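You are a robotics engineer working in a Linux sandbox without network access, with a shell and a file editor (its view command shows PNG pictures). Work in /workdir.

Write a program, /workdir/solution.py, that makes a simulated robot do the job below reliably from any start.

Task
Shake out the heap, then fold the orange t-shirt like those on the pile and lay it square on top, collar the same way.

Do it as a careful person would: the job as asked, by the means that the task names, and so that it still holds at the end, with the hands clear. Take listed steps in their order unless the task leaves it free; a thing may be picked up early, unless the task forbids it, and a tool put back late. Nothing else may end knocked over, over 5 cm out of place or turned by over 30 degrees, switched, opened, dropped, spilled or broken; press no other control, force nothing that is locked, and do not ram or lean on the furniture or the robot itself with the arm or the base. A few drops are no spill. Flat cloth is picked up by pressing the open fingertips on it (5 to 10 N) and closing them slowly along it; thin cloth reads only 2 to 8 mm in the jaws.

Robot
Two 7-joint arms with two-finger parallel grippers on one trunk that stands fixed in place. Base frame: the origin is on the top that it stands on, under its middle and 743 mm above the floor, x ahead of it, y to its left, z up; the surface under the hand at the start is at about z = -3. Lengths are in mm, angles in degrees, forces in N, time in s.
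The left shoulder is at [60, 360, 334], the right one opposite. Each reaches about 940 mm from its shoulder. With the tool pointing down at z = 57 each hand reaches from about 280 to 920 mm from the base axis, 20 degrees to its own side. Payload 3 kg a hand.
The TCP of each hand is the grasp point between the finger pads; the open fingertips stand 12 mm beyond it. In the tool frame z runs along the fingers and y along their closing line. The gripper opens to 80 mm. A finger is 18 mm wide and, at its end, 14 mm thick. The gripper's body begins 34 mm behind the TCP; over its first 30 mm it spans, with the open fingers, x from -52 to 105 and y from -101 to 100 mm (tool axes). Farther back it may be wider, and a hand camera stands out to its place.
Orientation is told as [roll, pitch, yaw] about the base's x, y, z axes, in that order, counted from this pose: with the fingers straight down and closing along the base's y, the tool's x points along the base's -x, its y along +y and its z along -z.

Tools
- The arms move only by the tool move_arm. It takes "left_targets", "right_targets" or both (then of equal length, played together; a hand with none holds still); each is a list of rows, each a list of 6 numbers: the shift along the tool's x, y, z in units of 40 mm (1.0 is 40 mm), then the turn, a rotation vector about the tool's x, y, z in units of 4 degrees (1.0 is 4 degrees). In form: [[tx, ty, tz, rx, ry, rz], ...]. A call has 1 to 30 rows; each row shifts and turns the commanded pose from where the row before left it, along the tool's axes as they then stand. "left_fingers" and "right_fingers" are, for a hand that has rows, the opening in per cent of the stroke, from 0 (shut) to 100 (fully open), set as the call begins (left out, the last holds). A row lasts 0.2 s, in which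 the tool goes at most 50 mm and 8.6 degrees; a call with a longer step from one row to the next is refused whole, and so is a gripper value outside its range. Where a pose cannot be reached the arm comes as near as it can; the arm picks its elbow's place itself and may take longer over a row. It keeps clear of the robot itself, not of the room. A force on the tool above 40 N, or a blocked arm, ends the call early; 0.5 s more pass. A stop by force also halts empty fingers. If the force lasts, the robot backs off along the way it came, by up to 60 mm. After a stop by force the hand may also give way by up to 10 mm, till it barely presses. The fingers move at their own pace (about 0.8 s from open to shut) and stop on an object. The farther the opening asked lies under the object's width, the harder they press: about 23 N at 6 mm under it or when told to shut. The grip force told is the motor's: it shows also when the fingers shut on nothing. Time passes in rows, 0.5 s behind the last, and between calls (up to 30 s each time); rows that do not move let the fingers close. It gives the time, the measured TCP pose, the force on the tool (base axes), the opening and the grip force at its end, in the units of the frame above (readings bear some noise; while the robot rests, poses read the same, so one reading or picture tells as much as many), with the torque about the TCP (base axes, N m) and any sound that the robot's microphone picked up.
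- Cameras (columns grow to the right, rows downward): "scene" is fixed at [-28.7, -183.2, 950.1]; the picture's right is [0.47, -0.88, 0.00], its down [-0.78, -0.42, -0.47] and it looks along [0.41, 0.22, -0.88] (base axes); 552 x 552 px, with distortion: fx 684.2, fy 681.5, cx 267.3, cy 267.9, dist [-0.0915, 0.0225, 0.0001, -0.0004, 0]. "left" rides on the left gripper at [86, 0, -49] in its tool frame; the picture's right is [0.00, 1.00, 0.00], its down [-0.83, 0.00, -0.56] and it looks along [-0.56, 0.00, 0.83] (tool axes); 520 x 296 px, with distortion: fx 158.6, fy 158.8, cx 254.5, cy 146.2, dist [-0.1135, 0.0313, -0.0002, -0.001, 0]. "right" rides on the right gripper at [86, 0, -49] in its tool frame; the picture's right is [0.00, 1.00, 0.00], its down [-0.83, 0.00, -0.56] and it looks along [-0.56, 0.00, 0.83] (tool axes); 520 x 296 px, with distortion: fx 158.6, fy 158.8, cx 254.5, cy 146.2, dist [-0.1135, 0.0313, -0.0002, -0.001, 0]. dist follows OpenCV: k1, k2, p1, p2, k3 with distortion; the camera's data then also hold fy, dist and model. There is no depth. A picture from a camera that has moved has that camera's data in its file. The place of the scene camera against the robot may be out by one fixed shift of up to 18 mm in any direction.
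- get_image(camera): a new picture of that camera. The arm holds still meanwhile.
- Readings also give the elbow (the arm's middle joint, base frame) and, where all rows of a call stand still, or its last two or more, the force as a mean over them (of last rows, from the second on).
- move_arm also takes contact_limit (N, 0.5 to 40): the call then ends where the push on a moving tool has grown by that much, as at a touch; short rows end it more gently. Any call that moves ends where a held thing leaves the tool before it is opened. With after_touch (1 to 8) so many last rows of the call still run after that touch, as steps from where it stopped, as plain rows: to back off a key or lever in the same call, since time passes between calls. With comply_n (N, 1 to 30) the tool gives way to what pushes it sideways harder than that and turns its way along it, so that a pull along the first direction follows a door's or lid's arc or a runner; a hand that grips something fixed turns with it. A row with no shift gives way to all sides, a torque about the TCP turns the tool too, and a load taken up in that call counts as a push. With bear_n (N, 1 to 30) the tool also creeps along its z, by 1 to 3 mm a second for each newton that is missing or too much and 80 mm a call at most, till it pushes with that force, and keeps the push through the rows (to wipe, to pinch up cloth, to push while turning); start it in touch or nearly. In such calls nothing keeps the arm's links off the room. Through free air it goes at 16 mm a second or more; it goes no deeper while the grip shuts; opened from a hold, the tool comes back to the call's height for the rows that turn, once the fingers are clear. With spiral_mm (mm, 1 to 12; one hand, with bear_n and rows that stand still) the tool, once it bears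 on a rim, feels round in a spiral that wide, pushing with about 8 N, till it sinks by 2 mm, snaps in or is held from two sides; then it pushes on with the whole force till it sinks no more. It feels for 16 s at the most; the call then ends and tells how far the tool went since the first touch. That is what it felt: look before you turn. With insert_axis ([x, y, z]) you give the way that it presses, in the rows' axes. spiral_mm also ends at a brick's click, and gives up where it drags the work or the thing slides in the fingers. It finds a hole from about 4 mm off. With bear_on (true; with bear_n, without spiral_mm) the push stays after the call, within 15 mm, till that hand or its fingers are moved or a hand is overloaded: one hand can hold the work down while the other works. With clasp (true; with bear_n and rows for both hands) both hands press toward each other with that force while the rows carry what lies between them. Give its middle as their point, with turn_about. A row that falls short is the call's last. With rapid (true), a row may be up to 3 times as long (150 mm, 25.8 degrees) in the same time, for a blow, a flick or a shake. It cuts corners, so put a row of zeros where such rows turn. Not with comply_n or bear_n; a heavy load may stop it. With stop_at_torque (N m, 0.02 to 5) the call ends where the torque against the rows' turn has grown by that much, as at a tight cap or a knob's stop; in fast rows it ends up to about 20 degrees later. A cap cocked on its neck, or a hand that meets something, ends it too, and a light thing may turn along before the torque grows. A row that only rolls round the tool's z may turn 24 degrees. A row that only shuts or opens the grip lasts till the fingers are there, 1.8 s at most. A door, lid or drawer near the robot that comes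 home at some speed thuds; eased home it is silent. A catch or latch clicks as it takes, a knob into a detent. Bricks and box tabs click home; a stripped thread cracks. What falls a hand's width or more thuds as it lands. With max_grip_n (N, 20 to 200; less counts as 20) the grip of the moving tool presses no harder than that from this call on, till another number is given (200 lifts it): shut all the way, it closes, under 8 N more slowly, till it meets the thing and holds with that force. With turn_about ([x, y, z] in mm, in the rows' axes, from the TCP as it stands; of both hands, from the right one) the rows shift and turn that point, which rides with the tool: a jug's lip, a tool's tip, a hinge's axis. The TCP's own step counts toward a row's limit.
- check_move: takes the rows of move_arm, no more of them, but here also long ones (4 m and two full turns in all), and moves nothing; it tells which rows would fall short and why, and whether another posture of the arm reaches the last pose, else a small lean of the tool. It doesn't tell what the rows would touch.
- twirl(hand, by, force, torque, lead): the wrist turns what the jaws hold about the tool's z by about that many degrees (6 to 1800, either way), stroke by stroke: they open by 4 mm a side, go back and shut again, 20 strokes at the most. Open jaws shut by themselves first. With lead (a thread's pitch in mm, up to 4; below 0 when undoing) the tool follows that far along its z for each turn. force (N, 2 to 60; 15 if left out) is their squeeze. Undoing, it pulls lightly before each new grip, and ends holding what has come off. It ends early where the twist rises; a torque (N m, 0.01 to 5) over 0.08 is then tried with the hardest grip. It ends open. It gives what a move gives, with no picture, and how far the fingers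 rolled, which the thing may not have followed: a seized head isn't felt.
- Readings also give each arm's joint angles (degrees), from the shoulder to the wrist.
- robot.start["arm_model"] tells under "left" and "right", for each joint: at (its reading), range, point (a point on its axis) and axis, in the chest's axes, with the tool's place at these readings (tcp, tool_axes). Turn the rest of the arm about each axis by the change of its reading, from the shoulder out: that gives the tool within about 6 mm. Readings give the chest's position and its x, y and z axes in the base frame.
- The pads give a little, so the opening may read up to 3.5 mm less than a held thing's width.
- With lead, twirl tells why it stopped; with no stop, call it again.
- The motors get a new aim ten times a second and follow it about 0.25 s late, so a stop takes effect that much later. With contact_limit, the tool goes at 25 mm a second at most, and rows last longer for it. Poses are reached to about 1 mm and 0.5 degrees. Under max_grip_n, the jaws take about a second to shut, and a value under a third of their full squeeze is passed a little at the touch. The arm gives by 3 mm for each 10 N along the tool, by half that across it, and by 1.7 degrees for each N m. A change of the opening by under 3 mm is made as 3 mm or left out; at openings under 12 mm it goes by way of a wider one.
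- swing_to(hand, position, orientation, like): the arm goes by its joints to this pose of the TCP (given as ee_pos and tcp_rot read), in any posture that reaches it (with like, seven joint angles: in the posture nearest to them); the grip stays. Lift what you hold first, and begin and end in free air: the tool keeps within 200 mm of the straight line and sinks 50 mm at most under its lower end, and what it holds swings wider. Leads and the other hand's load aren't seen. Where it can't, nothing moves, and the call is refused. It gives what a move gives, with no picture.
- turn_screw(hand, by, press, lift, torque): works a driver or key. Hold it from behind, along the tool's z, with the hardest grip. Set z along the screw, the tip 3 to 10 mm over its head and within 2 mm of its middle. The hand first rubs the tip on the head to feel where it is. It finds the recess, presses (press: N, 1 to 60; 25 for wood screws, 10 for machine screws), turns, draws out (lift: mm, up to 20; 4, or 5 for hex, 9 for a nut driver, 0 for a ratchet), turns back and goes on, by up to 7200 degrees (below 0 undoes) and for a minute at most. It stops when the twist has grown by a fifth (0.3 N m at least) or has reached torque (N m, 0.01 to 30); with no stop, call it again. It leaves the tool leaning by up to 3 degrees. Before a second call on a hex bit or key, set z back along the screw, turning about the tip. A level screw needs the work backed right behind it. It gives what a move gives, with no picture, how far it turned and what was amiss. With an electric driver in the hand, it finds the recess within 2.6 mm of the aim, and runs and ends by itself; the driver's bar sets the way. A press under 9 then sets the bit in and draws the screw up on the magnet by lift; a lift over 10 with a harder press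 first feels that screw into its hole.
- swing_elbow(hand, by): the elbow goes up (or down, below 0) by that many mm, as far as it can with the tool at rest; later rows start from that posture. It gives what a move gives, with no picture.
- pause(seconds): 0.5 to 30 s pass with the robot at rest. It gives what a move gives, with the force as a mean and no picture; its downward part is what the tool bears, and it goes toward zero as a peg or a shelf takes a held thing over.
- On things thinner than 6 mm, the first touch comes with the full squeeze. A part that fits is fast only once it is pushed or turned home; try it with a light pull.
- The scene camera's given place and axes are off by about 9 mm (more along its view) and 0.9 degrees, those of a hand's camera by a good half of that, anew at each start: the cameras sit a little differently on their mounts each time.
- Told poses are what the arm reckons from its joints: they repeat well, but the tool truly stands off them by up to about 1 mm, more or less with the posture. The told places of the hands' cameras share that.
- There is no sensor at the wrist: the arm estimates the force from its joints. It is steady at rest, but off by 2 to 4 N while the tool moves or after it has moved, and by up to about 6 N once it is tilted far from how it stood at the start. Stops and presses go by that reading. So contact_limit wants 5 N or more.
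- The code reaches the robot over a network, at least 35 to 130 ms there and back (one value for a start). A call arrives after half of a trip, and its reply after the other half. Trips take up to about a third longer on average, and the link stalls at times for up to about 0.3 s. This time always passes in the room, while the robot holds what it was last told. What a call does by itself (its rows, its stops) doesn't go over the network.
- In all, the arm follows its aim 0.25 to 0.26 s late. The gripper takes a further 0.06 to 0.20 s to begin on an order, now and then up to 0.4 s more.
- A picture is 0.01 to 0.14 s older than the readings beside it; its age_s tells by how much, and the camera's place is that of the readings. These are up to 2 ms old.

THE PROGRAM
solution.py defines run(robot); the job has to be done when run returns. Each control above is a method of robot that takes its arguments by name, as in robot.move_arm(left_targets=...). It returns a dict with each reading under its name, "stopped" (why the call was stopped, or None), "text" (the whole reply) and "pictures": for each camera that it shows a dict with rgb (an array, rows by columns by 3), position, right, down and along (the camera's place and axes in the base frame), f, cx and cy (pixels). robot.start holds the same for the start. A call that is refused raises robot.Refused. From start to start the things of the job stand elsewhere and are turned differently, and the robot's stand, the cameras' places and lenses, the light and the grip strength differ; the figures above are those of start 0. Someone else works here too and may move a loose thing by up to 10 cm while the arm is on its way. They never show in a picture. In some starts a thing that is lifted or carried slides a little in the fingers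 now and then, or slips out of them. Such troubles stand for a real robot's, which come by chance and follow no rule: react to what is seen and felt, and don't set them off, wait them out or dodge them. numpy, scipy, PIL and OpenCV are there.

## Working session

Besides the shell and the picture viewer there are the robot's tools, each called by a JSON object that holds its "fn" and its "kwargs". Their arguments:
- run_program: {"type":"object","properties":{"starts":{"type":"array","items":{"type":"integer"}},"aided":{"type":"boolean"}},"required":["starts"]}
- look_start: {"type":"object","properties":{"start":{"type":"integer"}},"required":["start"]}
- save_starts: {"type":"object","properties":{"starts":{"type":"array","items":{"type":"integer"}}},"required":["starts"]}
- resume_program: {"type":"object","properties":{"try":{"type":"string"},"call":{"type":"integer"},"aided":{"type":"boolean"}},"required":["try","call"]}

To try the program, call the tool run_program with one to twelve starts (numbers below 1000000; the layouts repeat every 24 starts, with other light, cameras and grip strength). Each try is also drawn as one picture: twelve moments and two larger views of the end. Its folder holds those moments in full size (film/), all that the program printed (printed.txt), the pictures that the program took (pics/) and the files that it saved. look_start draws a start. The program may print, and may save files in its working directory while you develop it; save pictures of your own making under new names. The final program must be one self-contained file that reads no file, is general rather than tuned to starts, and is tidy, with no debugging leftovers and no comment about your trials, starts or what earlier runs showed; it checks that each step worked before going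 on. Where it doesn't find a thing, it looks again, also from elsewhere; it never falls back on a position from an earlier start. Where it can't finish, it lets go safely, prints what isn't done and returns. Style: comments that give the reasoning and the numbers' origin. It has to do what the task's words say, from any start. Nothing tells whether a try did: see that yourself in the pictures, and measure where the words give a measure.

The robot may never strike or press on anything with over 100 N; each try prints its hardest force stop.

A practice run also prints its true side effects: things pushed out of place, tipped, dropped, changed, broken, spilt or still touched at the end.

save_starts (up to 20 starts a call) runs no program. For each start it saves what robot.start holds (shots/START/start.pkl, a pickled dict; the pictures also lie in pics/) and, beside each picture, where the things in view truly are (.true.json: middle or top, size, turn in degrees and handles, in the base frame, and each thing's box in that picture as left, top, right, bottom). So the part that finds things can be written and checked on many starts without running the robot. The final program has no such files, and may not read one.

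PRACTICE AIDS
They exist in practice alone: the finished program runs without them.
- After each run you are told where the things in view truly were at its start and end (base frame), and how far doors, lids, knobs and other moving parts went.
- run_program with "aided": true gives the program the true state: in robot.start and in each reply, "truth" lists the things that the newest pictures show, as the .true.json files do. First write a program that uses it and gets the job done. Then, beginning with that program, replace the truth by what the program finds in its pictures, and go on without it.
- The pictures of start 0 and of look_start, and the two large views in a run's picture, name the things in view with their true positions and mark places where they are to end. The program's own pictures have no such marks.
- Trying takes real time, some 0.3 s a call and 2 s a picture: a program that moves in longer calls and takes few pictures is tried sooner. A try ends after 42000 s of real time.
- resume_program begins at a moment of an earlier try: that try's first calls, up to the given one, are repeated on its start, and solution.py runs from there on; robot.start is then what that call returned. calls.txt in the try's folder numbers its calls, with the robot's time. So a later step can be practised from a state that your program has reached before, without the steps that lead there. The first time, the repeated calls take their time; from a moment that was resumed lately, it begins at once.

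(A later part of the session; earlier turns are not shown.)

```bash
cd /workdir && cat src/30_vision.py src/35_shirt.py
```

```text
# ---------------------------------------------------------------- pictures

# For one material, red - green rises and falls again as the light grows, because the cameras
# compress highlights. This is that curve for wood, over the green value. Measured against it,
# a material reads about the same in light and shadow, and the cloth 1.8 times the table.
WOOD_CURVE = ((15, 30, 60, 90, 120, 150, 180, 210, 235, 255), (10, 18, 26, 34, 38, 35, 30, 25, 17, 10))
CLOTH_OVER_TABLE = 1.8

# Where a true-mounted hand camera sees the open fingertips (column of the inner edge, row of
# the top edge; the mean over many mountings), and how far they are along its view.
FINGERTIP_PIXELS = np.array([[193.9, 197.05], [315.1, 197.05]])
FINGERTIP_DEPTH = 97.0


def smoothed(picture):
    return cv2.GaussianBlur(np.float32(picture["rgb"]), (0, 0), 0.7)


def undistort(picture, pixels):
    matrix = np.array([[picture["f"], 0, picture["cx"]], [0, picture["fy"], picture["cy"]], [0, 0, 1]])
    return cv2.undistortPoints(np.float64(pixels)[:, None], matrix, np.float64(picture["dist"]))[:, 0]


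class HandCamera:
    """A hand camera's mounting error, blind pixels and table colour, from its own pictures."""

    def __init__(self, pictures):
        # The hand is grey in every picture; all else is wood-coloured in at least one.
        colour = np.max([rgb[..., 0] - rgb[..., 2] for rgb in map(smoothed, pictures)], axis=0)
        tips = np.array([self._fingertip(colour, *tip) for tip in FINGERTIP_PIXELS])
        if np.abs(tips - FINGERTIP_PIXELS).max() > 24 or abs(tips[0, 1] - tips[1, 1]) > 6:
            tips = FINGERTIP_PIXELS
        # The fingertips are so near that they show the camera's shift, hardly its tilt.
        due, seen = (undistort(pictures[0], t) for t in (FINGERTIP_PIXELS, tips))
        depth = FINGERTIP_DEPTH * np.ptp(due[:, 0]) / np.ptp(seen[:, 0])
        self.shift = FINGERTIP_DEPTH * np.append(due.mean(0), 1) - depth * np.append(seen.mean(0), 1)

        blind = np.zeros(colour.shape, np.uint8)
        finger = np.array([[7, -7], [-32, -7], [-130, 95], [-25, 95], [7, 40]])
        for tip, mirror in zip(tips, (1, -1)):
            cv2.fillPoly(blind, [np.int32(tip + finger * [mirror, 1])], 1)
        body = np.flatnonzero(np.median(colour[225:, 215:295], axis=1)
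                              < 0.65 * np.median(colour[180:220, 215:295]))
        blind[225 + (body[0] if len(body) else 70) - 12:] = 1
        self.blind = blind > 0

        # The robot stands on the table, so there is table between and before its arms' feet.
        ahead = Grid((250, 0), 220, 10).xy
        self.table_colour = 1
        self.table_colour = np.nanmedian([View(p, self).on_plane("redness", ahead, 0) for p in pictures])

    @staticmethod
    def _fingertip(colour, column, row, zoom=4):
        inward = 1 if column < colour.shape[1] / 2 else -1
        left, top = int(column - 15 * inward - 40), int(row - 26)
        window = cv2.resize(colour[top:top + 70, left:left + 80], None, fx=zoom, fy=zoom)
        grey = window < np.percentile(window, [6, 60]).mean()
        rows, columns = np.nonzero(largest_part(opened(grey, 4 * zoom + 1)))
        if not len(rows):
            return np.zeros(2)
        edge = columns.max() if inward > 0 else columns.min()
        return np.array([left, top]) + (np.array([edge, rows.min()]) + 0.5) / zoom - 0.5


class View:
    """One picture of a hand camera, to be read at places in the base frame."""

    def __init__(self, picture, camera):
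        self.picture, self.camera = picture, camera
        self.axes = np.array([picture[k] for k in ("right", "down", "along")], float)
        self.position = picture["position"] + camera.shift @ self.axes
        rgb = smoothed(picture)
        rgb[camera.blind] = np.nan
        red, green, blue = np.moveaxis(rgb, -1, 0)
        redness = (red - green) / np.interp(green, *WOOD_CURVE)
        # Hue tells cloth from wood less clearly than redness does, but sheen doesn't change it.
        hue = (red - green) / np.maximum(red - blue + 12, 25) + 0.0012 * np.maximum(green, 90)
        self.layers = {
            "green": green, "redness": redness, "hue": hue,
            # 1 on cloth, 0 on the table, about -0.5 on the floor, -1.3 on grey, less on blue
            "orange": (redness / camera.table_colour - 1) / (CLOTH_OVER_TABLE - 1),
            "trust": np.interp(red, (246, 253), (1, 0.1)),      # colour is lost where red clips
        }

    def learn_wood(self, xy, z, bare):
        """Measure colours against this picture's own bare table, at each brightness."""
        bare = bare & (self.on_plane("orange", xy, z) > -0.6)
        levels = np.int32(self.on_plane("green", xy, z)[bare] / 8)
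        known = np.flatnonzero(np.bincount(levels) > 30)
        if len(known):
            wood = {name: np.interp(self.layers["green"], 8 * known + 4,
                                    ndimage.median(self.on_plane(name, xy, z)[bare], levels, known))
                    for name in ("redness", "hue")}
            # Flat cloth is 0.55 redder than wood, and 0.11 farther in hue.
            self.layers["orange"] = ((self.layers["redness"] / wood["redness"] - 1) / 0.55
                                     + np.maximum(self.layers["hue"] - wood["hue"], -0.11) / 0.11) / 2

    def on_plane(self, layer, xy, z):
        """A layer's values at these places on a level plane; NaN where they aren't seen."""
        picture = self.picture
        ray = (xy - self.position[:2]) @ self.axes[:, :2].T + (z - self.position[2]) * self.axes[:, 2]
        depth = np.maximum(ray[..., 2], 1)
        x, y = ray[..., 0] / depth, ray[..., 1] / depth
        k1, k2, p1, p2, k3 = picture["dist"]
        r2 = x * x + y * y
        bulge = 1 + r2 * (k1 + r2 * (k2 + r2 * k3))
        column = (x * bulge + 2 * p1 * x * y + p2 * (r2 + 2 * x * x)) * picture["f"] + picture["cx"]
        row = (y * bulge + p1 * (r2 + 2 * y * y) + 2 * p2 * x * y) * picture["fy"] + picture["cy"]
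        column, row = (np.float32(np.clip(v, -9, 9999)) for v in (column, row))
        return cv2.remap(np.float32(self.layers[layer]), column, row, cv2.INTER_LINEAR,
                         borderMode=cv2.BORDER_CONSTANT, borderValue=np.nan)


def fused(views, xy, z):
    """How orange these places are by all views together; NaN where none shows them."""
    orange, trust = (np.array([view.on_plane(layer, xy, z) for view in views]) for layer in ("orange", "trust"))
    weight = np.nansum(trust * np.isfinite(orange), 0)
    return np.nansum(trust * np.clip(orange, -1, 0.8), 0) / np.where(weight > 0, weight, np.nan)


def mean_seen(maps, unseen=0.0):
    """The mean of several maps over those that show each place."""
    count = np.isfinite(maps).sum(0)
    return np.where(count, np.nansum(maps, 0) / np.maximum(count, 1), unseen)


def best_match(grid, values, pattern, reach, angles):
    """The frame in which pattern(local places) agrees best with a map, and how well."""
    patch = Grid((0, 0), grid.cell * round(reach / grid.cell), grid.cell)
    found = []
    for angle in angles:
        kernel = np.float32(pattern(Frame((0, 0), angle).to_local(patch.xy)))
        score = cv2.filter2D(np.float32(values), -1, kernel, borderType=cv2.BORDER_CONSTANT)
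        best = np.unravel_index(score.argmax(), score.shape)
        found.append((Frame(grid.xy[best], angle), score[best]))
    return max(found, key=lambda match: match[1])


def depth_in_box(local, size):
    return (np.asarray(size) / 2 - np.abs(local)).min(-1)


# ---------------------------------------------------------------- table and pile

TABLE_SIZE = (1200, 800)          # measured in top-down maps


def find_table(views):
    """The table top: wood just inside its edges and something else just outside."""
    grid = Grid((250, 0), 1100, 10)
    maps = np.array([view.on_plane("orange", grid.xy, 0) for view in views])
    maps[maps < -0.95] = np.nan       # the grey robot hides what is behind it
    wood = mean_seen(np.clip(maps + 0.3, -0.25, 0.25))

    def edges(local):
        depth = depth_in_box(local, TABLE_SIZE)
        return np.clip(depth / 10, -1, 1) * (np.abs(depth) < 50) + 0.15 * (depth > 0)

    rough, _ = best_match(grid, wood, edges, 800, range(0, 180, 4))
    return best_match(grid, wood, edges, 800, rough.angle + np.arange(-3, 3.1, 0.75))[0]


# The folded shirts on the pile, in the frame of the top one (x toward the collar).
PILE_SIZE = (244, 215)
PILE_OUTLINE = box(-122, 134, -116, 116)      # with the shirt below, which lies a little askew
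PILE_HEIGHT = 40
DISC_X, DISC_RADIUS = -14, 23     # the print: a white disc over three blue bars
BARS = ((-52, 50), (-70, 37), (-88, 20))      # each bar's x and half length


def print_pattern(local):
    """Weights that add up to 0 on plain cloth and to about 1 on the print."""
    x, y = local[..., 0], local[..., 1]
    from_disc = np.hypot(x - DISC_X, y)
    disc, ring = from_disc < DISC_RADIUS - 3, (abs(from_disc - 42) < 12) & (x > DISC_X - 15)
    bars = (abs(x + 70) < 22) & (abs(y) < 36 + 0.8 * (x + 70))
    beside = (abs(x + 70) < 30) & (abs(abs(y) - 72) < 12)
    return sum(weight * part / part.sum() for weight, part in
               ((0.25, ring), (-0.25, disc), (0.25, beside), (-0.25, bars)))


def find_pile(views, table_z, grid, allowed, angles=range(0, 360, 10)):
    """The top shirt of the pile, roughly: a cloth rectangle that bears the print."""
    maps = np.array([view.on_plane("orange", grid.xy, table_z + PILE_HEIGHT) for view in views])
    for layer in maps:
        cloth = ndimage.binary_fill_holes(ndimage.binary_closing(layer > 0.45, iterations=2))
        layer[(layer < -0.6) & ~cloth] = np.nan       # grey that is not the print: the robot
    orange = np.where(allowed, mean_seen(np.clip(maps, -1, 1)), 0)

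    def pile(local):
        depth = depth_in_box(local, PILE_SIZE) - 8
        inside, outside = (depth > 0) & (depth < 35), (depth < 0) & (depth > -35)
        return inside / inside.sum() - 0.5 * outside / outside.sum() + print_pattern(local)

    return best_match(grid, orange, pile, 210, angles)


# ---------------------------------------------------------------- the shirt's outline

# The flat shirt, measured in top-down maps; x runs from the hem to the collar.
HEM, ARMPIT, CUFF_LOW, CUFF_HIGH, SHOULDER_SEAM, NECK = HALF_SHIRT = np.array(
    [[0, 175], [285, 175], [275, 225], [365, 270], [420, 160], [450, 55]], float)
SHIRT = np.vstack([HALF_SHIRT, [[435, 0]], HALF_SHIRT[::-1] * [1, -1]])
SHIRT_MIDDLE = np.array([235.0, 0])
SHIRT_EDGE = outline_points(SHIRT, 12)
_FLAT = Grid(SHIRT_MIDDLE, 400, 4)
_FLAT_DEPTH = _FLAT.depth_in(_FLAT.fill(SHIRT))


def depth_in_shirt(local):
    return _FLAT.sample(_FLAT_DEPTH, local)


def both_sides(point):
    return np.array([point, point]) * [[1, 1], [1, -1]]


class Cloth:
    """The shirt as seen from above: its mask in a map and its outline."""

    def __init__(self, grid, mask, orange):
        self.grid, self.mask, self.orange = grid, mask, orange
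        self.depth = grid.depth_in(mask)
        self.edge = outline_points(ndimage.gaussian_filter1d(grid.outline(mask), 1.5, axis=0, mode="wrap"), 6)
        self.middle = grid.xy[mask].mean(0)
        self.area = mask.sum() * grid.cell ** 2

    def inside(self, point, depth):
        """The place nearest to a point that lies so deep in the cloth."""
        places = self.grid.xy[self.depth >= min(depth, self.depth.max())]
        return places[norm(places - point).argmin()]

    def ends(self):
        """The two points of the outline that are farthest apart."""
        apart = norm(self.edge[:, None] - self.edge)
        return self.edge[list(np.unravel_index(apart.argmax(), apart.shape))]

    def tips(self):
        """Lobes and corners, the one with the narrowest neck first: it is likely a sleeve."""
        hull = self.grid.fill(cv2.convexHull(np.float32(self.edge))[:, 0])
        notch = self.grid.sample(self.grid.depth_in(hull), self.edge)
        lobes = []
        for steps in range(8, 20):
            before, after = np.roll(self.edge, steps, 0), np.roll(self.edge, -steps, 0)
            in_cloth = self.grid.sample(self.depth, (before + after) / 2) > 0
            set_off = 40 + np.minimum(np.roll(notch, steps), np.roll(notch, -steps)) - notch
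            lobes.append(in_cloth * set_off * steps / (norm(after - before) + 20))
        lobes = ndimage.gaussian_filter1d(np.max(lobes, axis=0), 1, mode="wrap")
        peaks = np.flatnonzero(lobes == ndimage.maximum_filter1d(lobes, 17, mode="wrap"))
        return self.edge[peaks[np.argsort(-lobes[peaks])]]

    def print_area(self):
        return ((self.depth > 10) & (self.orange < -0.2)).sum() * self.grid.cell ** 2

    def shows_print(self):
        return self.print_area() > 400


class Lie:
    """The shirt lying flat but for one straight fold, which may also miss it altogether."""

    def __init__(self, numbers):
        x, y, angle, fold_angle, self.fold_offset = self.numbers = numbers
        self.frame = Frame(np.array([x, y]) - SHIRT_MIDDLE[0] * heading(angle), angle)
        self.fold_normal = heading(fold_angle)

    def past_fold(self, local):
        return (local - SHIRT_MIDDLE) @ self.fold_normal - self.fold_offset

    def place(self, local):
        """Where these points of the flat shirt lie."""
        over = np.maximum(self.past_fold(local), 0)[..., None]
        return self.frame.to_base(local - 2 * over * self.fold_normal)

    def overlap(self, local):
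        """How deep these points lie over or under the part on the fold's other side."""
        mirrored = local - 2 * self.past_fold(local)[..., None] * self.fold_normal
        return depth_in_shirt(mirrored)

    def misses(self, cloth):
        """How far the seen outline is from this one, and this one outside the seen."""
        local = self.frame.to_local(cloth.edge[::2])
        depth = np.minimum(np.maximum(depth_in_shirt(local), self.overlap(local)), -self.past_fold(local))
        return np.concatenate([depth, np.minimum(cloth.grid.sample(cloth.depth, self.place(SHIRT_EDGE)), 0)])

    def misfit(self, cloth):
        return np.sqrt((self.misses(cloth) ** 2).sum() / len(cloth.edge[::2]))


def radii(points, centre):
    """How far a shape reaches from a centre, in 72 directions."""
    reach = np.zeros(72)
    np.maximum.at(reach, np.int32(np.round(angle_of(points - centre) / 5)) % 72, norm(points - centre))
    return reach


@functools.lru_cache
def folded_shapes():
    """Fold, middle and radii of the shirt for folds all over it."""
    points = _FLAT.xy[::2, ::2][_FLAT_DEPTH[::2, ::2] > 0]
    shapes = []
    for fold in itertools.product(range(0, 360, 10), range(0, 241, 20)):
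        lying = Lie((0, 0, 0, *fold)).place(points)
        cells = np.unique(np.round(lying / 12) @ [1, 1j]).mean() * 12
        middle = np.array([cells.real, cells.imag])
        shapes.append((fold, middle, radii(lying, middle)))
    return [np.array(column) for column in zip(*shapes)]


def fit_lie(cloth):
    """The once-folded shirt whose outline is most like the one seen."""
    folds, middles, reaches = folded_shapes()
    seen = radii(cloth.grid.xy[cloth.mask], cloth.middle)
    unlike = np.array([np.abs(reaches - np.roll(seen, -turn)).mean(1) for turn in range(72)])
    lies = []
    for turn in np.argsort(unlike.min(1))[:14]:
        shape = unlike[turn].argmin()
        guess = [*Frame(cloth.middle, 5 * turn).to_base(-middles[shape]), 5 * turn, *folds[shape]]
        lies.append(Lie(optimize.least_squares(lambda numbers: Lie(numbers).misses(cloth), guess,
                                               loss="soft_l1", f_scale=10, max_nfev=25).x))
    return min(lies, key=lambda lie: lie.misfit(cloth))


def find_cloth(views, table, table_z, pile):
    """The largest patch of cloth on the table besides the pile; None if there is none."""
    grid = Grid(table.origin, 760, 3)
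    on_table = depth_in_box(table.to_local(grid.xy), TABLE_SIZE)
    corners = pile.to_base(PILE_OUTLINE)
    hidden = np.zeros(grid.shape, bool)
    for view in views:
        eye = view.position
        beyond = eye[:2] + (corners - eye[:2]) / (1 - PILE_HEIGHT / (eye[2] - table_z))
        hidden |= grid.fill(cv2.convexHull(np.float32(np.vstack([corners, beyond])))[:, 0])

    def patch(orange, level):
        mask = largest_part(opened((orange > level) & (on_table > -50) & ~hidden, 3))
        return ndimage.binary_fill_holes(~opened(~mask, 3))

    rough = patch(fused(views, grid.xy, table_z + 4), 0.45)
    for view in views:
        view.learn_wood(grid.xy, table_z, (on_table > 20) & (grid.depth_in(rough | hidden) < -15))
    orange = fused(views, grid.xy, table_z + 4)
    mask = patch(orange, 0.45)
    return Cloth(grid, mask, orange) if mask.sum() * grid.cell ** 2 > 100 * 100 else None
```

```bash
cd /workdir && cat src/40_plan.py src/50_job.py; cat dev/hook.py dev/res.sh dev/snaps.py
```

```text
# ---------------------------------------------------------------- planning

AMPLE = 30                        # more room than this is no better
OVERHANG = 35                     # so much cloth may hang over the table's edge
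FINGER_ROOM = 32                  # open fingers need flat table this far round the TCP
ROBOT_FEET = (box(-100, 135, 275, 445), box(-100, 135, -445, -275), 57 * heading(np.arange(0, 360, 30)))
FOOT_PLATES = (box(-110, 160, 260, 460), box(-110, 160, -460, -260))      # thin: cloth may lie on them


def hold(points, z, angle, tilt=0):
    """Poses for two hands at points to the left and right of a heading, closing along it.

    The cameras point away from each other. A positive tilt points the fingertips ahead.
    """
    sides = np.array([1, -1])
    z, angle, tilt = (np.asarray(v, float)[..., None] for v in (z, angle, tilt))
    return pose(points, z, angle - 90 * sides, 0, tilt * sides)


def pinch_at(left, right):
    """A series of one hold, on the table, closing across the line between its points."""
    points = np.array([left, right], float)
    return hold(points, 12, angle_of(points[0] - points[1]) - 90)[None]


def abreast(middle, angle, span):
    return np.asarray(middle)[..., None, :] + left_of(heading(angle))[..., None, :] * [[span / 2], [-span / 2]]


def manned(holds, count=2):
    """The ways for each choice of hands that could go through a series of holds."""
    for hands in (HANDS, HANDS[::-1]):
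        ways = [(hand, leaned(hand, unwound(hand, holds[..., side, :]))) for side, hand in enumerate(hands)]
        yield from map(dict, itertools.combinations(ways, count))


def margin_parked(ways):
    """The margin of the ways, with a hand that has none parked."""
    return margin({hand: ways.get(hand, PARKED[hand][None]) for hand in HANDS})


def in_places(local, places):
    """Points or poses of a local frame in the base frame, for each [x, y, angle] of that frame."""
    places = places.reshape((-1,) + (1,) * (local.ndim - 1) + (3,))
    ahead = heading(places[..., 2])
    xy = places[..., :2] + local[..., :1] * ahead + local[..., 1:2] * left_of(ahead)
    return xy if local.shape[-1] == 2 else pose(xy, local[..., 2], local[..., 3] + places[..., 2], 0, local[..., 5])


def probes_of(outline):
    edge = outline_points(outline, 30)
    return np.vstack([outline, edge, (edge[::2] + edge.mean(0)) / 2])


class Room:
    """Where on the table cloth can lie and be pinched. A merit is the least room left, in mm."""

    def __init__(self, table, pile):
        grid = self.grid = Grid(table.origin, 790, 8)
        on_table = depth_in_box(table.to_local(grid.xy), TABLE_SIZE)
        things = grid.fill(*ROBOT_FEET, pile.to_base(PILE_OUTLINE))
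        self.for_cloth = np.float32(np.minimum(on_table + OVERHANG, -grid.depth_in(things)))
        self.for_fingers = np.minimum(on_table, -grid.depth_in(things | grid.fill(*FOOT_PLATES))) - FINGER_ROOM

    def lying(self, outline, places):
        return self.grid.sample(self.for_cloth, in_places(probes_of(outline), places)).min(-1)

    def holding(self, holds, places):
        holds = in_places(holds, places)
        return np.minimum(self.grid.sample(self.for_fingers, holds[:, 0, :, :2]).min(-1),
                          np.max([margin(ways) for ways in manned(holds)], axis=0))

    def places(self, outline, later):
        """For each heading, the best frames [x, y, angle] to lay an outline in, and their merits.

        later(places) gives the merits of what is to be done with the cloth there.
        """
        grid, angles, rooms = self.grid, np.arange(0, 360, 10), []
        for angle in angles:
            cells = np.int32(np.round(Frame((0, 0), angle).to_base(probes_of(outline)) / grid.cell))
            kernel = np.zeros((2 * abs(cells).max() + 1,) * 2, np.uint8)
            kernel[tuple(cells.T + abs(cells).max())] = 1
            rooms.append(cv2.erode(self.for_cloth, kernel, borderValue=-999))
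        turn, row, column = np.nonzero(rooms > np.minimum(np.max(rooms) - 50, 0))
        dice = np.random.default_rng(0)
        fresh = dice.permutation(np.column_stack([grid.xy[row, column], angles[turn]]))[:1500]
        places, merits = np.zeros((0, 3)), np.zeros(0)
        for spread in (20, 10, 0):
            rated = np.minimum(np.minimum(self.lying(outline, fresh), later(fresh)), AMPLE)
            places, merits = np.vstack([places, fresh]), np.append(merits, rated)
            order, sector = np.argsort(-merits), places[:, 2] % 360 // 10
            keep = np.concatenate([order[sector[order] == k][:4] for k in range(36)])
            keep = keep[merits[keep] > merits.max() - 60]
            places, merits = places[keep], merits[keep]
            fresh = dice.choice(places, 600) + spread * dice.normal(size=(600, 3)) * [1, 1, 0.3]
        return places, merits


DRAG = 40                         # hanging cloth is dragged so far as it is laid, to draw it out


def lay_plans(points, angle, middle, length, places, merits, table_z):
    """Scored ways that take the cloth up at one or two points, let it hang and lay it down.

    A place is where the hands let go and the heading on which they get there. The ways' poses
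    are the pinch, five up to where the cloth hangs, where its tail touches, and three down.
    """
    start, span = points.mean(0), norm(points[0] - points[-1])
    hang = places[:, :2] - (length + DRAG) * heading(places[:, 2])
    # It is first peeled up toward its own middle, so that it isn't dragged over anything.
    share = np.array([0, 0, 0.25, 0.5, 0.75, 1, 1, 1, 1, 1])
    xy = (start + middle) / 2 + share[:, None] * (hang - (start + middle) / 2)[:, None]
    xy[:, 0] = start
    xy[:, -3:] += np.array([0.5, 0.85, 1])[:, None] * (places[:, :2] - hang)[:, None]
    top = length + PILE_HEIGHT + 25
    z = table_z + np.array([15, 0.55 * top, 0.8 * top, 0.95 * top, top, top,
                            *np.interp((0, 0.5, 0.85, 1), (0, 1), (length + 15, 28))])
    plans = []
    for turn in ((places[:, 2] - angle) % 360 - extra for extra in (0, 360)):
        angles = angle + share * turn[:, None]
        for ways in manned(hold(abreast(xy, angles, span), z, angles), len(points)):
            at_pinch = margin_parked({hand: way[0, :1] for hand, way in ways.items()})
            if at_pinch > -20:
                reach = margin_parked({hand: way[:, 1:] for hand, way in ways.items()})
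                scores = np.minimum(merits, 2 * reach) + min(at_pinch, 15) - abs(turn) / 20
                plans += [(scores[k], {hand: way[k] for hand, way in ways.items()})
                          for k in np.argsort(-scores)[:3] if reach[k] > -15]
    return plans


# The folds, in the frame of the flat shirt: each side in over the back, then the hem up to
# the collar. The creases bulge by a few millimetres, which gives the pile's size.
FOLD_WIDTH = PILE_SIZE[1] - 10
FOLD_X = NECK[0] - (PILE_SIZE[0] - 12)
SIDE_GRIPS = np.array([HEM + [20, -15], (CUFF_LOW + 2 * CUFF_HIGH) / 3 - [0, 18]])
SLIDES = (0, 50, 100, 150)


def fold_holds(points, crease, angle, table_z, slide=0, count=7, opening=34):
    """Holds that take two points over a crease through a given place, toward a heading.

    With a slide, they first draw the whole shirt that far the other way.
    """
    ahead = heading(angle)
    points = points[np.argsort(-points @ left_of(ahead))]
    radius = (crease - points) @ ahead - opening / 2
    swung = np.linspace(0, 1, count)
    xy = points + ((1 - np.cos(np.pi * swung))[:, None] * radius - slide)[..., None] * ahead
    holds = hold(xy, table_z + 24 + 6 * swung, angle)
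    # The arc is flatter than a circle, so that the flap stays slack and doesn't lift the rest.
    holds[..., 2] += 0.7 * np.sin(np.pi * swung)[:, None] * radius
    return np.vstack([hold(points, table_z + 15, angle)[None], holds])


def folding_merits(room, places):
    """For a flat shirt at these places, the merits of folding it by (first side, slide)."""
    merits = {}
    for side, slide in itertools.product((1, -1), SLIDES):
        slid = places + np.column_stack([side * slide * left_of(heading(places[:, 2])), 0 * places[:, 2]])
        first, second = (fold_holds(SIDE_GRIPS * [1, s], (0, s * FOLD_WIDTH / 2), -90 * s, 0, by, 2)
                         for s, by in ((side, slide), (-side, 0)))
        merits[side, slide] = np.min([
            room.holding(first, places), room.holding(second[1:], slid),
            room.lying(np.minimum(SHIRT, [999, FOLD_WIDTH / 2 + 40]) * [1, side], slid),
            room.holding(fold_holds(both_sides([15, 78]), (FOLD_X, 0), 0, 0, 0, 2)[1:], slid)], axis=0) - slide / 25
    return merits


# ---------------------------------------------------------------- the job

SURVEY = ((430, 250, 450, 34), (350, 180, 450, 60), (540, 330, 400, 15))      # x, |y|, z, pitch
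PRESS_DEPTH = 1.0                 # the arm gives 0.3 mm a newton
SHOULDER_GRIP, HEM_GRIP = SHOULDER_SEAM - [16, 18], HEM + [24, -16]
PRINT = np.array([290.0, 0])


class Job:
    def __init__(self, robot):
        self.robot, self.arms = robot, Arms(robot)
        self.table_z, self.touches = 0.0, []
        self.cameras = self.table = self.pile = self.views = None

    # -------- looking

    def picture(self, hand):
        return self.robot.get_image(camera=hand)["pictures"][hand]

    def survey(self):
        """Look all round for the table and the pile, and give the shirt's rough place."""
        pictures = {hand: [] for hand in HANDS}
        for x, y, z, pitch in SURVEY:
            self.arms.travel({hand: pose((x, y * SIDE[hand]), z, 0, pitch) for hand in HANDS})
            self.arms.stay(HANDS, STROKE)
            for hand in HANDS:
                pictures[hand].append(self.picture(hand))
        self.cameras = {hand: HandCamera(pictures[hand]) for hand in HANDS}
        views = [View(picture, self.cameras[hand]) for hand in HANDS for picture in pictures[hand]]
        self.table = find_table(views)
        grid = Grid(self.table.origin, 760, 6)
        on_table = depth_in_box(self.table.to_local(grid.xy), TABLE_SIZE) > -20
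        self.pile, _ = find_pile(views, self.table_z, grid, on_table)
        return find_cloth(views[:2], self.table, self.table_z, self.pile)

    def look(self, place):
        """See the shirt with both hands side by side above it."""
        for share in np.linspace(1, 0, 11):
            x, y = (400, 0) + share * (np.asarray(place) + (65, 0) - (400, 0))
            goals = {hand: pose((x, y + 140 * SIDE[hand]), 430, 0, 20)[None] for hand in HANDS}
            if margin(goals) > 20:
                break
        self.arms.travel(goals)
        self.arms.stay(HANDS, STROKE)
        self.views = [View(self.picture(hand), self.cameras[hand]) for hand in HANDS]
        return find_cloth(self.views, self.table, self.table_z, self.pile)

    # -------- handling cloth

    def get_ready(self, plans):
        """Bring the hands over the start of the best plan that the arms can carry through."""
        for _, ways in sorted((plan for plan in plans if plan[0] > -70), key=lambda plan: -plan[0])[:10]:
            try:
                self.arms.travel({**PARKED, **{hand: raised(way[0], 120) for hand, way in ways.items()}})
            except Trouble:
                continue
            if self.arms.can_follow({hand: [*way, raised(way[-1], 60)] for hand, way in ways.items()}):
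                return ways

    def pinch(self, ways, opening, thickness):
        """Press the open fingers on the cloth at the ways' first poses and close them slowly."""
        arms = self.arms

        def above(height):
            return {hand: raised(way[0], self.table_z + FINGERTIP + height - way[0, 2]) for hand, way in ways.items()}

        arms.follow(above(thickness + 4), GENTLE, opening)
        arms.touch(above(-14))
        self.touches += [arms.pose(hand)[2] for hand in ways]
        self.table_z = min(self.touches) - FINGERTIP - 1
        arms.play({hand: [[0, 0, PRESS_DEPTH / 40, 0, 0, 0]] for hand in ways})
        try:
            arms.stay(ways, 0, max_grip_n=20)
        except Trouble:       # a finger that chatters on bare wood stops the call, and the hand eases off
            arms.stay(ways, 0)
        self.check_grip(ways)

    def check_grip(self, hands):
        for hand in hands:
            if self.arms.opening(hand) < EMPTY_JAWS:
                raise Trouble(f"the {hand} hand holds no cloth")

    def release(self, ways, ahead, opening):
        """Let go, stepping ahead so that the rear finger doesn't push the cloth back, and rise."""
        step = np.append(opening / 2 * ahead, [0, 0, 0, 0])
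        self.arms.follow({hand: [way[-1] + step, raised(way[-1] + step, 8), raised(way[-1] + step, 110)]
                          for hand, way in ways.items()}, (55, 25, CALM), opening)

    def let_go(self):
        """Lower whatever is held till it lies on the table, open the hands and lift them clear."""
        arms = self.arms
        arms.stay(HANDS, STROKE)
        arms.follow({hand: raised(arms.pose(hand), max(150 - arms.pose(hand)[2], 0)) for hand in HANDS}, CALM)

    def stretch(self, ways, most):
        """Draw the hands apart till the cloth between them is taut; gives the ways so widened."""
        arms = self.arms
        apart = {hand: unit((ways[hand] - ways[OTHER[hand]]) * [1, 1, 0, 0, 0, 0]) for hand in HANDS}
        for gain in range(8, most, 8):
            arms.follow({hand: ways[hand][0] + gain * apart[hand][0] for hand in HANDS})
            tension = -np.mean([arms.force(hand) @ apart[hand][0, :3] for hand in HANDS])
            if tension > 2.8:
                break
        return {hand: ways[hand] + (gain - 6) * apart[hand] for hand in HANDS}

    def shake_and_lay(self, ways, opening, slack):
        arms = self.arms
        self.pinch(ways, opening, 10)
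        arms.follow({hand: [raised(way[0], 40), *way[1:6]] for hand, way in ways.items()}, (CALM, *[BRISK] * 5))
        self.check_grip(ways)
        ways = {hand: way[5:] for hand, way in ways.items()}
        if len(ways) == 2:
            ways = self.stretch(ways, slack)
        ahead = unit(np.mean([way[-1, :2] - way[0, :2] for way in ways.values()], axis=0))
        flick = np.append(50 * ahead, [-30, 0, 0, 0])
        arms.follow({hand: [way[0] + k * flick for k in (1, 0, 1, 0, 1, 0, 0, 0)] for hand, way in ways.items()},
                    2 * BRISK, rapid=True)
        self.check_grip(ways)
        arms.follow({hand: way[1:] for hand, way in ways.items()}, (CALM, BRISK, BRISK, CALM))
        self.check_grip(ways)
        self.release(ways, ahead, 40)
        return self.look(np.mean([0.4 * way[0, :2] + 0.6 * way[-1, :2] for way in ways.values()], axis=0))

    # -------- shaking out

    def by_tip(self, room, cloth, tips):
        """Hung from one point, the shirt is drawn into a strip whose far end is a corner."""
        places = room.places(box(-540, 20, -100, 100), lambda places: np.min(
            [room.holding(pinch_at((-15, 0), (-490, y)), places) for y in (-70, 70)], axis=0))
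        for tip in tips:
            yield [(score - abs(askew) / 2, ways) for askew in (0, -45, 45, 90) for score, ways in
                   lay_plans(cloth.inside(tip, 16)[None], angle_of(tip - cloth.middle) + 90 + askew,
                             cloth.middle, 530, *places, self.table_z)]

    def by_ends(self, room, cloth):
        """Drawn taut between two corners, the shirt hangs flat but for one fold."""
        points = np.array([cloth.inside(end, 14) for end in cloth.ends()])
        half = norm(points[0] - points[1]) / 2 + 20
        outline = np.array([[10, half], [-150, half], [-310, 150], [-310, -150], [-150, -half], [10, -half]])
        places = room.places(outline, lambda places: np.min(
            [room.holding(pinch_at((-140, y), (-295, 0)), places) for y in (-215, 215)], axis=0))
        return [plan for pair in (points, points[::-1]) for plan in
                lay_plans(pair, angle_of(pair[0] - pair[1]) - 90, cloth.middle, 310, *places, self.table_z)]

    def by_edge(self, room, cloth, lie):
        """Hung from both shoulders or both corners of the hem, it comes to lie flat."""
        frames, merits = room.places(SHIRT, lambda places: np.max(list(folding_merits(room, places).values()), 0))
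        front_up = cloth.shows_print() == (lie.past_fold(PRINT) < 0)
        plans = []
        for grip, turn, length in ((SHOULDER_GRIP, 0, SHOULDER_GRIP[0]), (HEM_GRIP * [1, -1], 180, NECK[0] - HEM_GRIP[0])):
            grips = both_sides(grip)
            if (lie.overlap(grips) > -15).any():
                continue
            points = np.array([cloth.inside(point, 14) for point in lie.place(grips)])
            places = np.column_stack([in_places(grip * [1, 0], frames), frames[:, 2] + turn])
            for flips in (False, True):
                pair = points[::-1] if flips else points
                plans += [(score - 30 * (flips != front_up) - HEM_COST * (turn > 0), ways) for score, ways in
                          lay_plans(pair, angle_of(pair[0] - pair[1]) - 90, cloth.middle, length,
                                    places, merits, self.table_z)]
        return plans

    def choices(self, room, cloth, lie, held):
        """Plans with their opening and slack, the most promising first."""
        if lie and lie.misfit(cloth) < 16:
            yield self.by_edge(room, cloth, lie), 40, 20
        if len(held) == 1 and norm(np.subtract(*cloth.ends())) > 480:
            yield self.by_ends(room, cloth), 50, 65
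        tips = sorted(cloth.tips(), key=lambda tip: any(norm(tip - point) < 150 for point in held))
        for plans in self.by_tip(room, cloth, [*tips, cloth.middle + 1]):
            yield plans, 60, 0

    def shake_out(self, cloth):
        held = []
        for _ in range(7):
            room, lie = Room(self.table, self.pile), fit_lie(cloth) if cloth.area > 95000 else None
            if lie: log('LIE', lie.numbers, lie.misfit(cloth), cloth.area, cloth.shows_print(), lie.past_fold(SHIRT).max())
            if lie and cloth.area > 155000 and lie.misfit(cloth) < 16 and not cloth.shows_print():
                merits = folding_merits(room, np.array([[*lie.frame.origin, lie.frame.angle]]))
                log('MERITS', merits)
                if max(merits.values()) > -15:
                    return cloth, lie.frame, max(merits, key=merits.get)
            for plans, opening, slack in self.choices(room, cloth, lie, held):
                log('PLANS', opening, np.sort([p[0] for p in plans])[::-1][:6])
                if ways := self.get_ready(plans):
                    break
            else:
                raise Trouble("the shirt lies out of reach")
            try:
                cloth, held = self.shake_and_lay(ways, opening, slack), [way[-1, :2] for way in ways.values()]
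            except Trouble as trouble:
                print(trouble)
                self.let_go()
                cloth, held = self.look(cloth.middle), []
        raise Trouble("the shirt would not lie flat")

    # -------- folding

    def fold(self, points, crease, angle, opening, slide=0):
        plans = [(margin(ways), ways) for ways in manned(fold_holds(points, crease, angle, self.table_z, slide, opening=opening))]
        log('FOLD', [p[0] for p in plans])
        ways = self.get_ready([plan for plan in plans if plan[0] > -30])
        if not ways:
            raise Trouble("the arms can't make that fold")
        self.pinch(ways, opening, 6)
        self.arms.follow({hand: way[1:] for hand, way in ways.items()}, CALM)
        self.check_grip(ways)
        self.release(ways, heading(angle), 30)


HEM_COST = 10

# ======== dev only
import os, pickle, time, traceback
_T0=time.time(); _LOG=open('log.txt','w',buffering=1); _N=[0]; _TRUTH={}
def log(*a): print(f'[{time.time()-_T0:.0f}s]',*a,file=_LOG)
def startno(): return int(os.getcwd().split('start')[-1].split('_')[0])
np.set_printoptions(precision=1,suppress=True,linewidth=200)
_play=Arms.play
def _play2(self,rows,opening=None,**o):
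    try: return _play(self,rows,opening,**o)
    finally:
        r=self.reading
        who=[f.name for f in traceback.extract_stack()[:-1] if 'follow' not in f.name][-2:]
        log(f"t={r['t']}",'>'.join(who[:2]),len(next(iter(rows.values()))),opening,{k:v for k,v in o.items() if k!='rapid'} or '',(r['stopped'] or '')[:90],*[f"{h[0]}:{np.round(self.pose(h),1).tolist()} F{r[h+'_contact_force']} w{r[h+'_gripper_width']}" for h in rows])
Arms.play=_play2
_follow=Arms.follow
def _follow2(self,ways,*a,**k):
    try: return _follow(self,ways,*a,**k)
    except Trouble as e:
        log('FAIL',e,{h:np.array(w,ndmin=2)[-1] for h,w in ways.items()},self.reading['text'].replace('\n',' | ')); raise
Arms.follow=_follow2
def _picture(self,hand):
    r=self.robot.get_image(camera=hand)
    for t in r.get('truth') or []: _TRUTH['shirt' if t['name']=='orange t-shirt' else 'pile' if t['centre'][2]>15 else 'low']=t
    return r['pictures'][hand]
Job.picture=_picture
_look=Job.look
def _look2(self,*a,**k):
    _TRUTH.pop('shirt',None)
    c=_look(self,*a,**k); dump(self); return c
def dump(self):
    _N[0]+=1
    pickle.dump(dict(views=[(v.picture,vars(v.camera)) for v in self.views],cams={h:vars(c) for h,c in self.cameras.items()},table=(self.table.origin,self.table.angle),pile=(self.pile.origin,self.pile.angle),z=self.table_z,truth=dict(_TRUTH),t=self.arms.reading['t']),open(f'look{_N[0]:02d}.pkl','wb'))
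    t=_TRUTH.get('shirt')
    log('LOOK',_N[0],t and (t['own_corners'],t['neck'],t['lies_open'],t['top_z']))
Job.look=_look2
def state():
    t=_TRUTH.get('shirt'); return t and t['lies_open']
def _can(self,ways):
    try: t=self.robot.check_move(**{hand+"_targets":self.rows(hand,way) for hand,way in ways.items()})['text']
    except self.robot.Refused as e: t='REFUSED '+str(e)
    ok=t.startswith("every row is in reach")
    if not ok: log('CHECK',t[:300].replace('\n',' | '),{h:np.round(w).tolist() for h,w in ways.items()})
    return ok
Arms.can_follow=_can
def restore(job,f):
    d=pickle.load(open('/workdir/runs/'+f,'rb')); job.cameras={}
    for h,c in d['cams'].items(): job.cameras[h]=HandCamera.__new__(HandCamera); job.cameras[h].__dict__.update(c)
    job.table,job.pile,job.table_z=Frame(*d['table']),Frame(*d['pile']),d['z']; job.touches=[d['z']+13]; _TRUTH.update(d['truth'])
_S=[0]
def snap(job,cams,name):
    for c in cams:
        _S[0]+=1; im=job.robot.get_image(camera=c)['pictures'][c]['rgb']
        cv2.imwrite(f'snap{_S[0]:02d}_{name}_{c[0]}.png',np.ascontiguousarray(np.array(im,np.uint8)[...,::-1]))
d=$(ls -d runs/$1*); date +%R; grep -v "t=\|swing" $d/log.txt | cut -c1-170 | tail -${2:-6}; python3 dev/pw.py $1; python3 dev/snaps.py /tmp/a.png 8 1.05 $d/snap*; REACH=${REACH:-280} NOFIT=1 python3 dev/show.py /tmp/b.png 5 318 $d:1:
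python3 -c "
import cv2,numpy as np
a,b=cv2.imread('/tmp/a.png'),cv2.imread('/tmp/b.png');w=max(a.shape[1],b.shape[1])
cv2.imwrite('view/a.jpg',np.vstack([np.pad(x,((0,0),(0,w-x.shape[1]),(0,0))) for x in(a,b)]))"
# snaps.py out cols zoom files : fingertip crops
import sys,cv2,os; sys.path.insert(0,'/workdir/dev')
from tile import tile
z=float(sys.argv[3]); ims=[]
for f in sys.argv[4:]:
    im=cv2.imread(f)
    if im.shape[1]==520 and not any(k in f for k in('hang','end','wide')): im=im[130:270,160:350]
    ims.append(cv2.resize(im,(int(190*z),int(140*z)),interpolation=cv2.INTER_CUBIC))
tile(ims,int(sys.argv[2]),sys.argv[1],[os.path.basename(f)[4:-4] for f in sys.argv[4:]])
```

```bash
cd /workdir && bash dev/res.sh 019 10; grep "t=" runs/019_start239/log.txt | cut -c1-200
```

```text
02:53
[1s] LOOK 1 ([[171.0, 42.0, 4.0], [164.0, -119.0, 19.0], [240.0, -48.0, 8.0], [223.0, -33.0, 29.0]], [136.0, 7.0, -2.0], 0.31, 36.0)
[1s] one [ 38. -24. -38.  38.]
[161s] LOOK 2 ([[175.0, -39.0, 4.0], [52.0, -148.0, 15.0], [159.0, -149.0, 8.0], [156.0, -128.0, 29.0]], [125.0, -35.0, -2.0], 0.3, 35.0)
[161s] one [ 37. -13. -75.  21.]
[162s] SWING left [ 255.4 -231.5  137.7 -142.     0.     0. ] it found no way there; nothing moved
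[353s] LOOK 3 ([[308.0, -238.0, 3.0], [195.0, -345.0, 14.0], [295.0, -334.0, 50.0], [286.0, -314.0, 59.0]], [257.0, -234.0, -2.0], 0.27, 77.0)
(40, 1) 4.3(2)
[12s] t=253.6 <module>>run 6 80   l:[283.0, -24.8, 42.6, -6.0, 0.0, 0.0] F[1.4, -0.9, 0.7] w79.9
[69s] t=258.1 run>touch 25 None {'contact_limit': 6} stopped in row 19 (left hand): the force on the tool changed by as much as was asked; the  l:[283.1, -24.9, 17.9, -6.0, -0.1, 0.1] F[0.7, 0.5, 4.3]
[134s] t=262.5 <module>>run 19 None   l:[203.9, -165.1, 18.0, -51.9, 0.1, 0.3] F[2.4, 2.1, 4.0] w79.9
[154s] t=264.1 <module>>run 4 None   l:[203.4, -164.3, 124.8, -52.0, 0.0, 0.0] F[1.3, -0.4, 0.5] w79.9
[160s] t=270.8 look>stay 1 80   l:[250.0, -1.5, 429.8, -0.1, 19.9, -0.1] F[-0.7, 2.1, 0.9] w79.9 r:[250.3, -281.4, 429.9, 0.2, 20.0, 0.2] F[-2.1, 2.1, -3.5] w79.9
[173s] t=281.1 run>pinch2 7 40   l:[254.8, -231.0, 36.3, -141.8, 0.3, 0.2] F[2.1, 0.6, 0.6] w40.1
[214s] t=285.3 pinch2>touch 26 None {'contact_limit': 6} stopped in row 18 (left hand): the force on the tool changed by as much as was asked; the  l:[255.9, -231.5, 13.3, -141.9, 0.1, -0.3] F[0.8, -0
[226s] t=286.4 run>pinch2 2 0 {'max_grip_n': 20}  l:[249.3, -222.8, 13.5, -142.2, 0.3, 0.0] F[1.9, 0.8, 1.7] w14.6
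[236s] t=287.2 pinch2>stay 1 None   l:[249.1, -223.2, 13.7, -142.3, 0.3, 0.0] F[2.5, 0.2, 2.3] w4.3
[278s] t=290.4 <module>>run 12 None   l:[322.6, -315.7, 65.7, -142.0, -0.4, 5.1] F[0.3, 0.2, 0.0] w4.3
[318s] t=293.0 <module>>run 9 None   l:[387.3, -399.5, 64.1, -141.6, -12.6, 19.8] F[-0.1, -0.2, 1.0] w4.3
[346s] t=295.4 run>release 8 36   l:[396.5, -413.6, 175.6, -142.1, -12.5, 19.8] F[1.3, -1.1, 0.2] w36.2
[353s] t=302.8 view>stay 1 80   r:[401.9, -362.0, 329.9, -0.3, 15.0, 0.1] F[-1.4, 1.3, -3.8] w79.9
```

View /workdir/runs/019_start239/film.png

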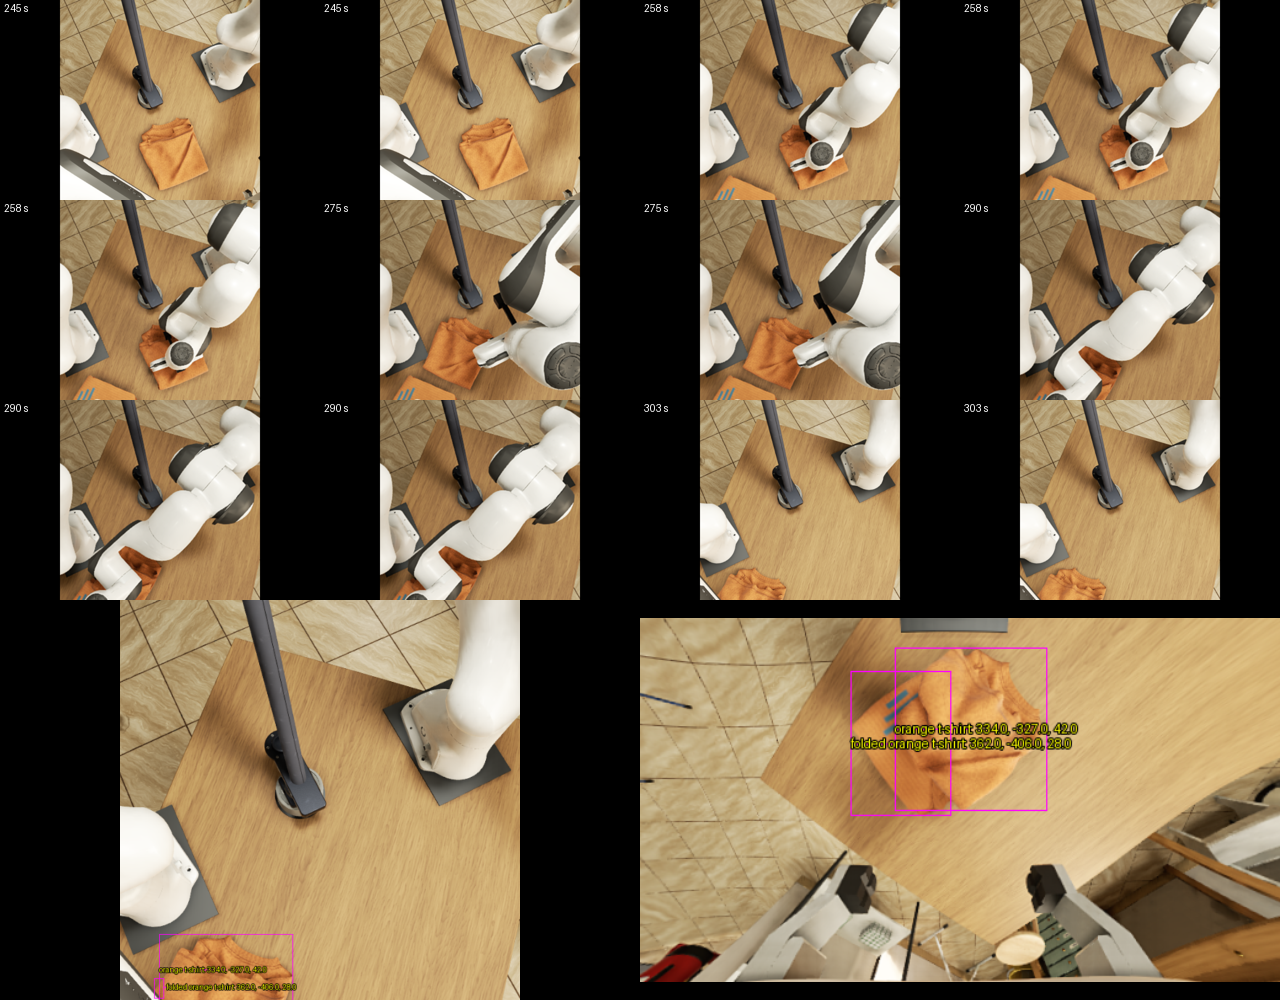

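```bash
cd /workdir && REACH=260 NOFIT=1 python3 dev/show.py view/a.jpg 3 480 runs/019_start239:1:
```

```text
(no output)
```

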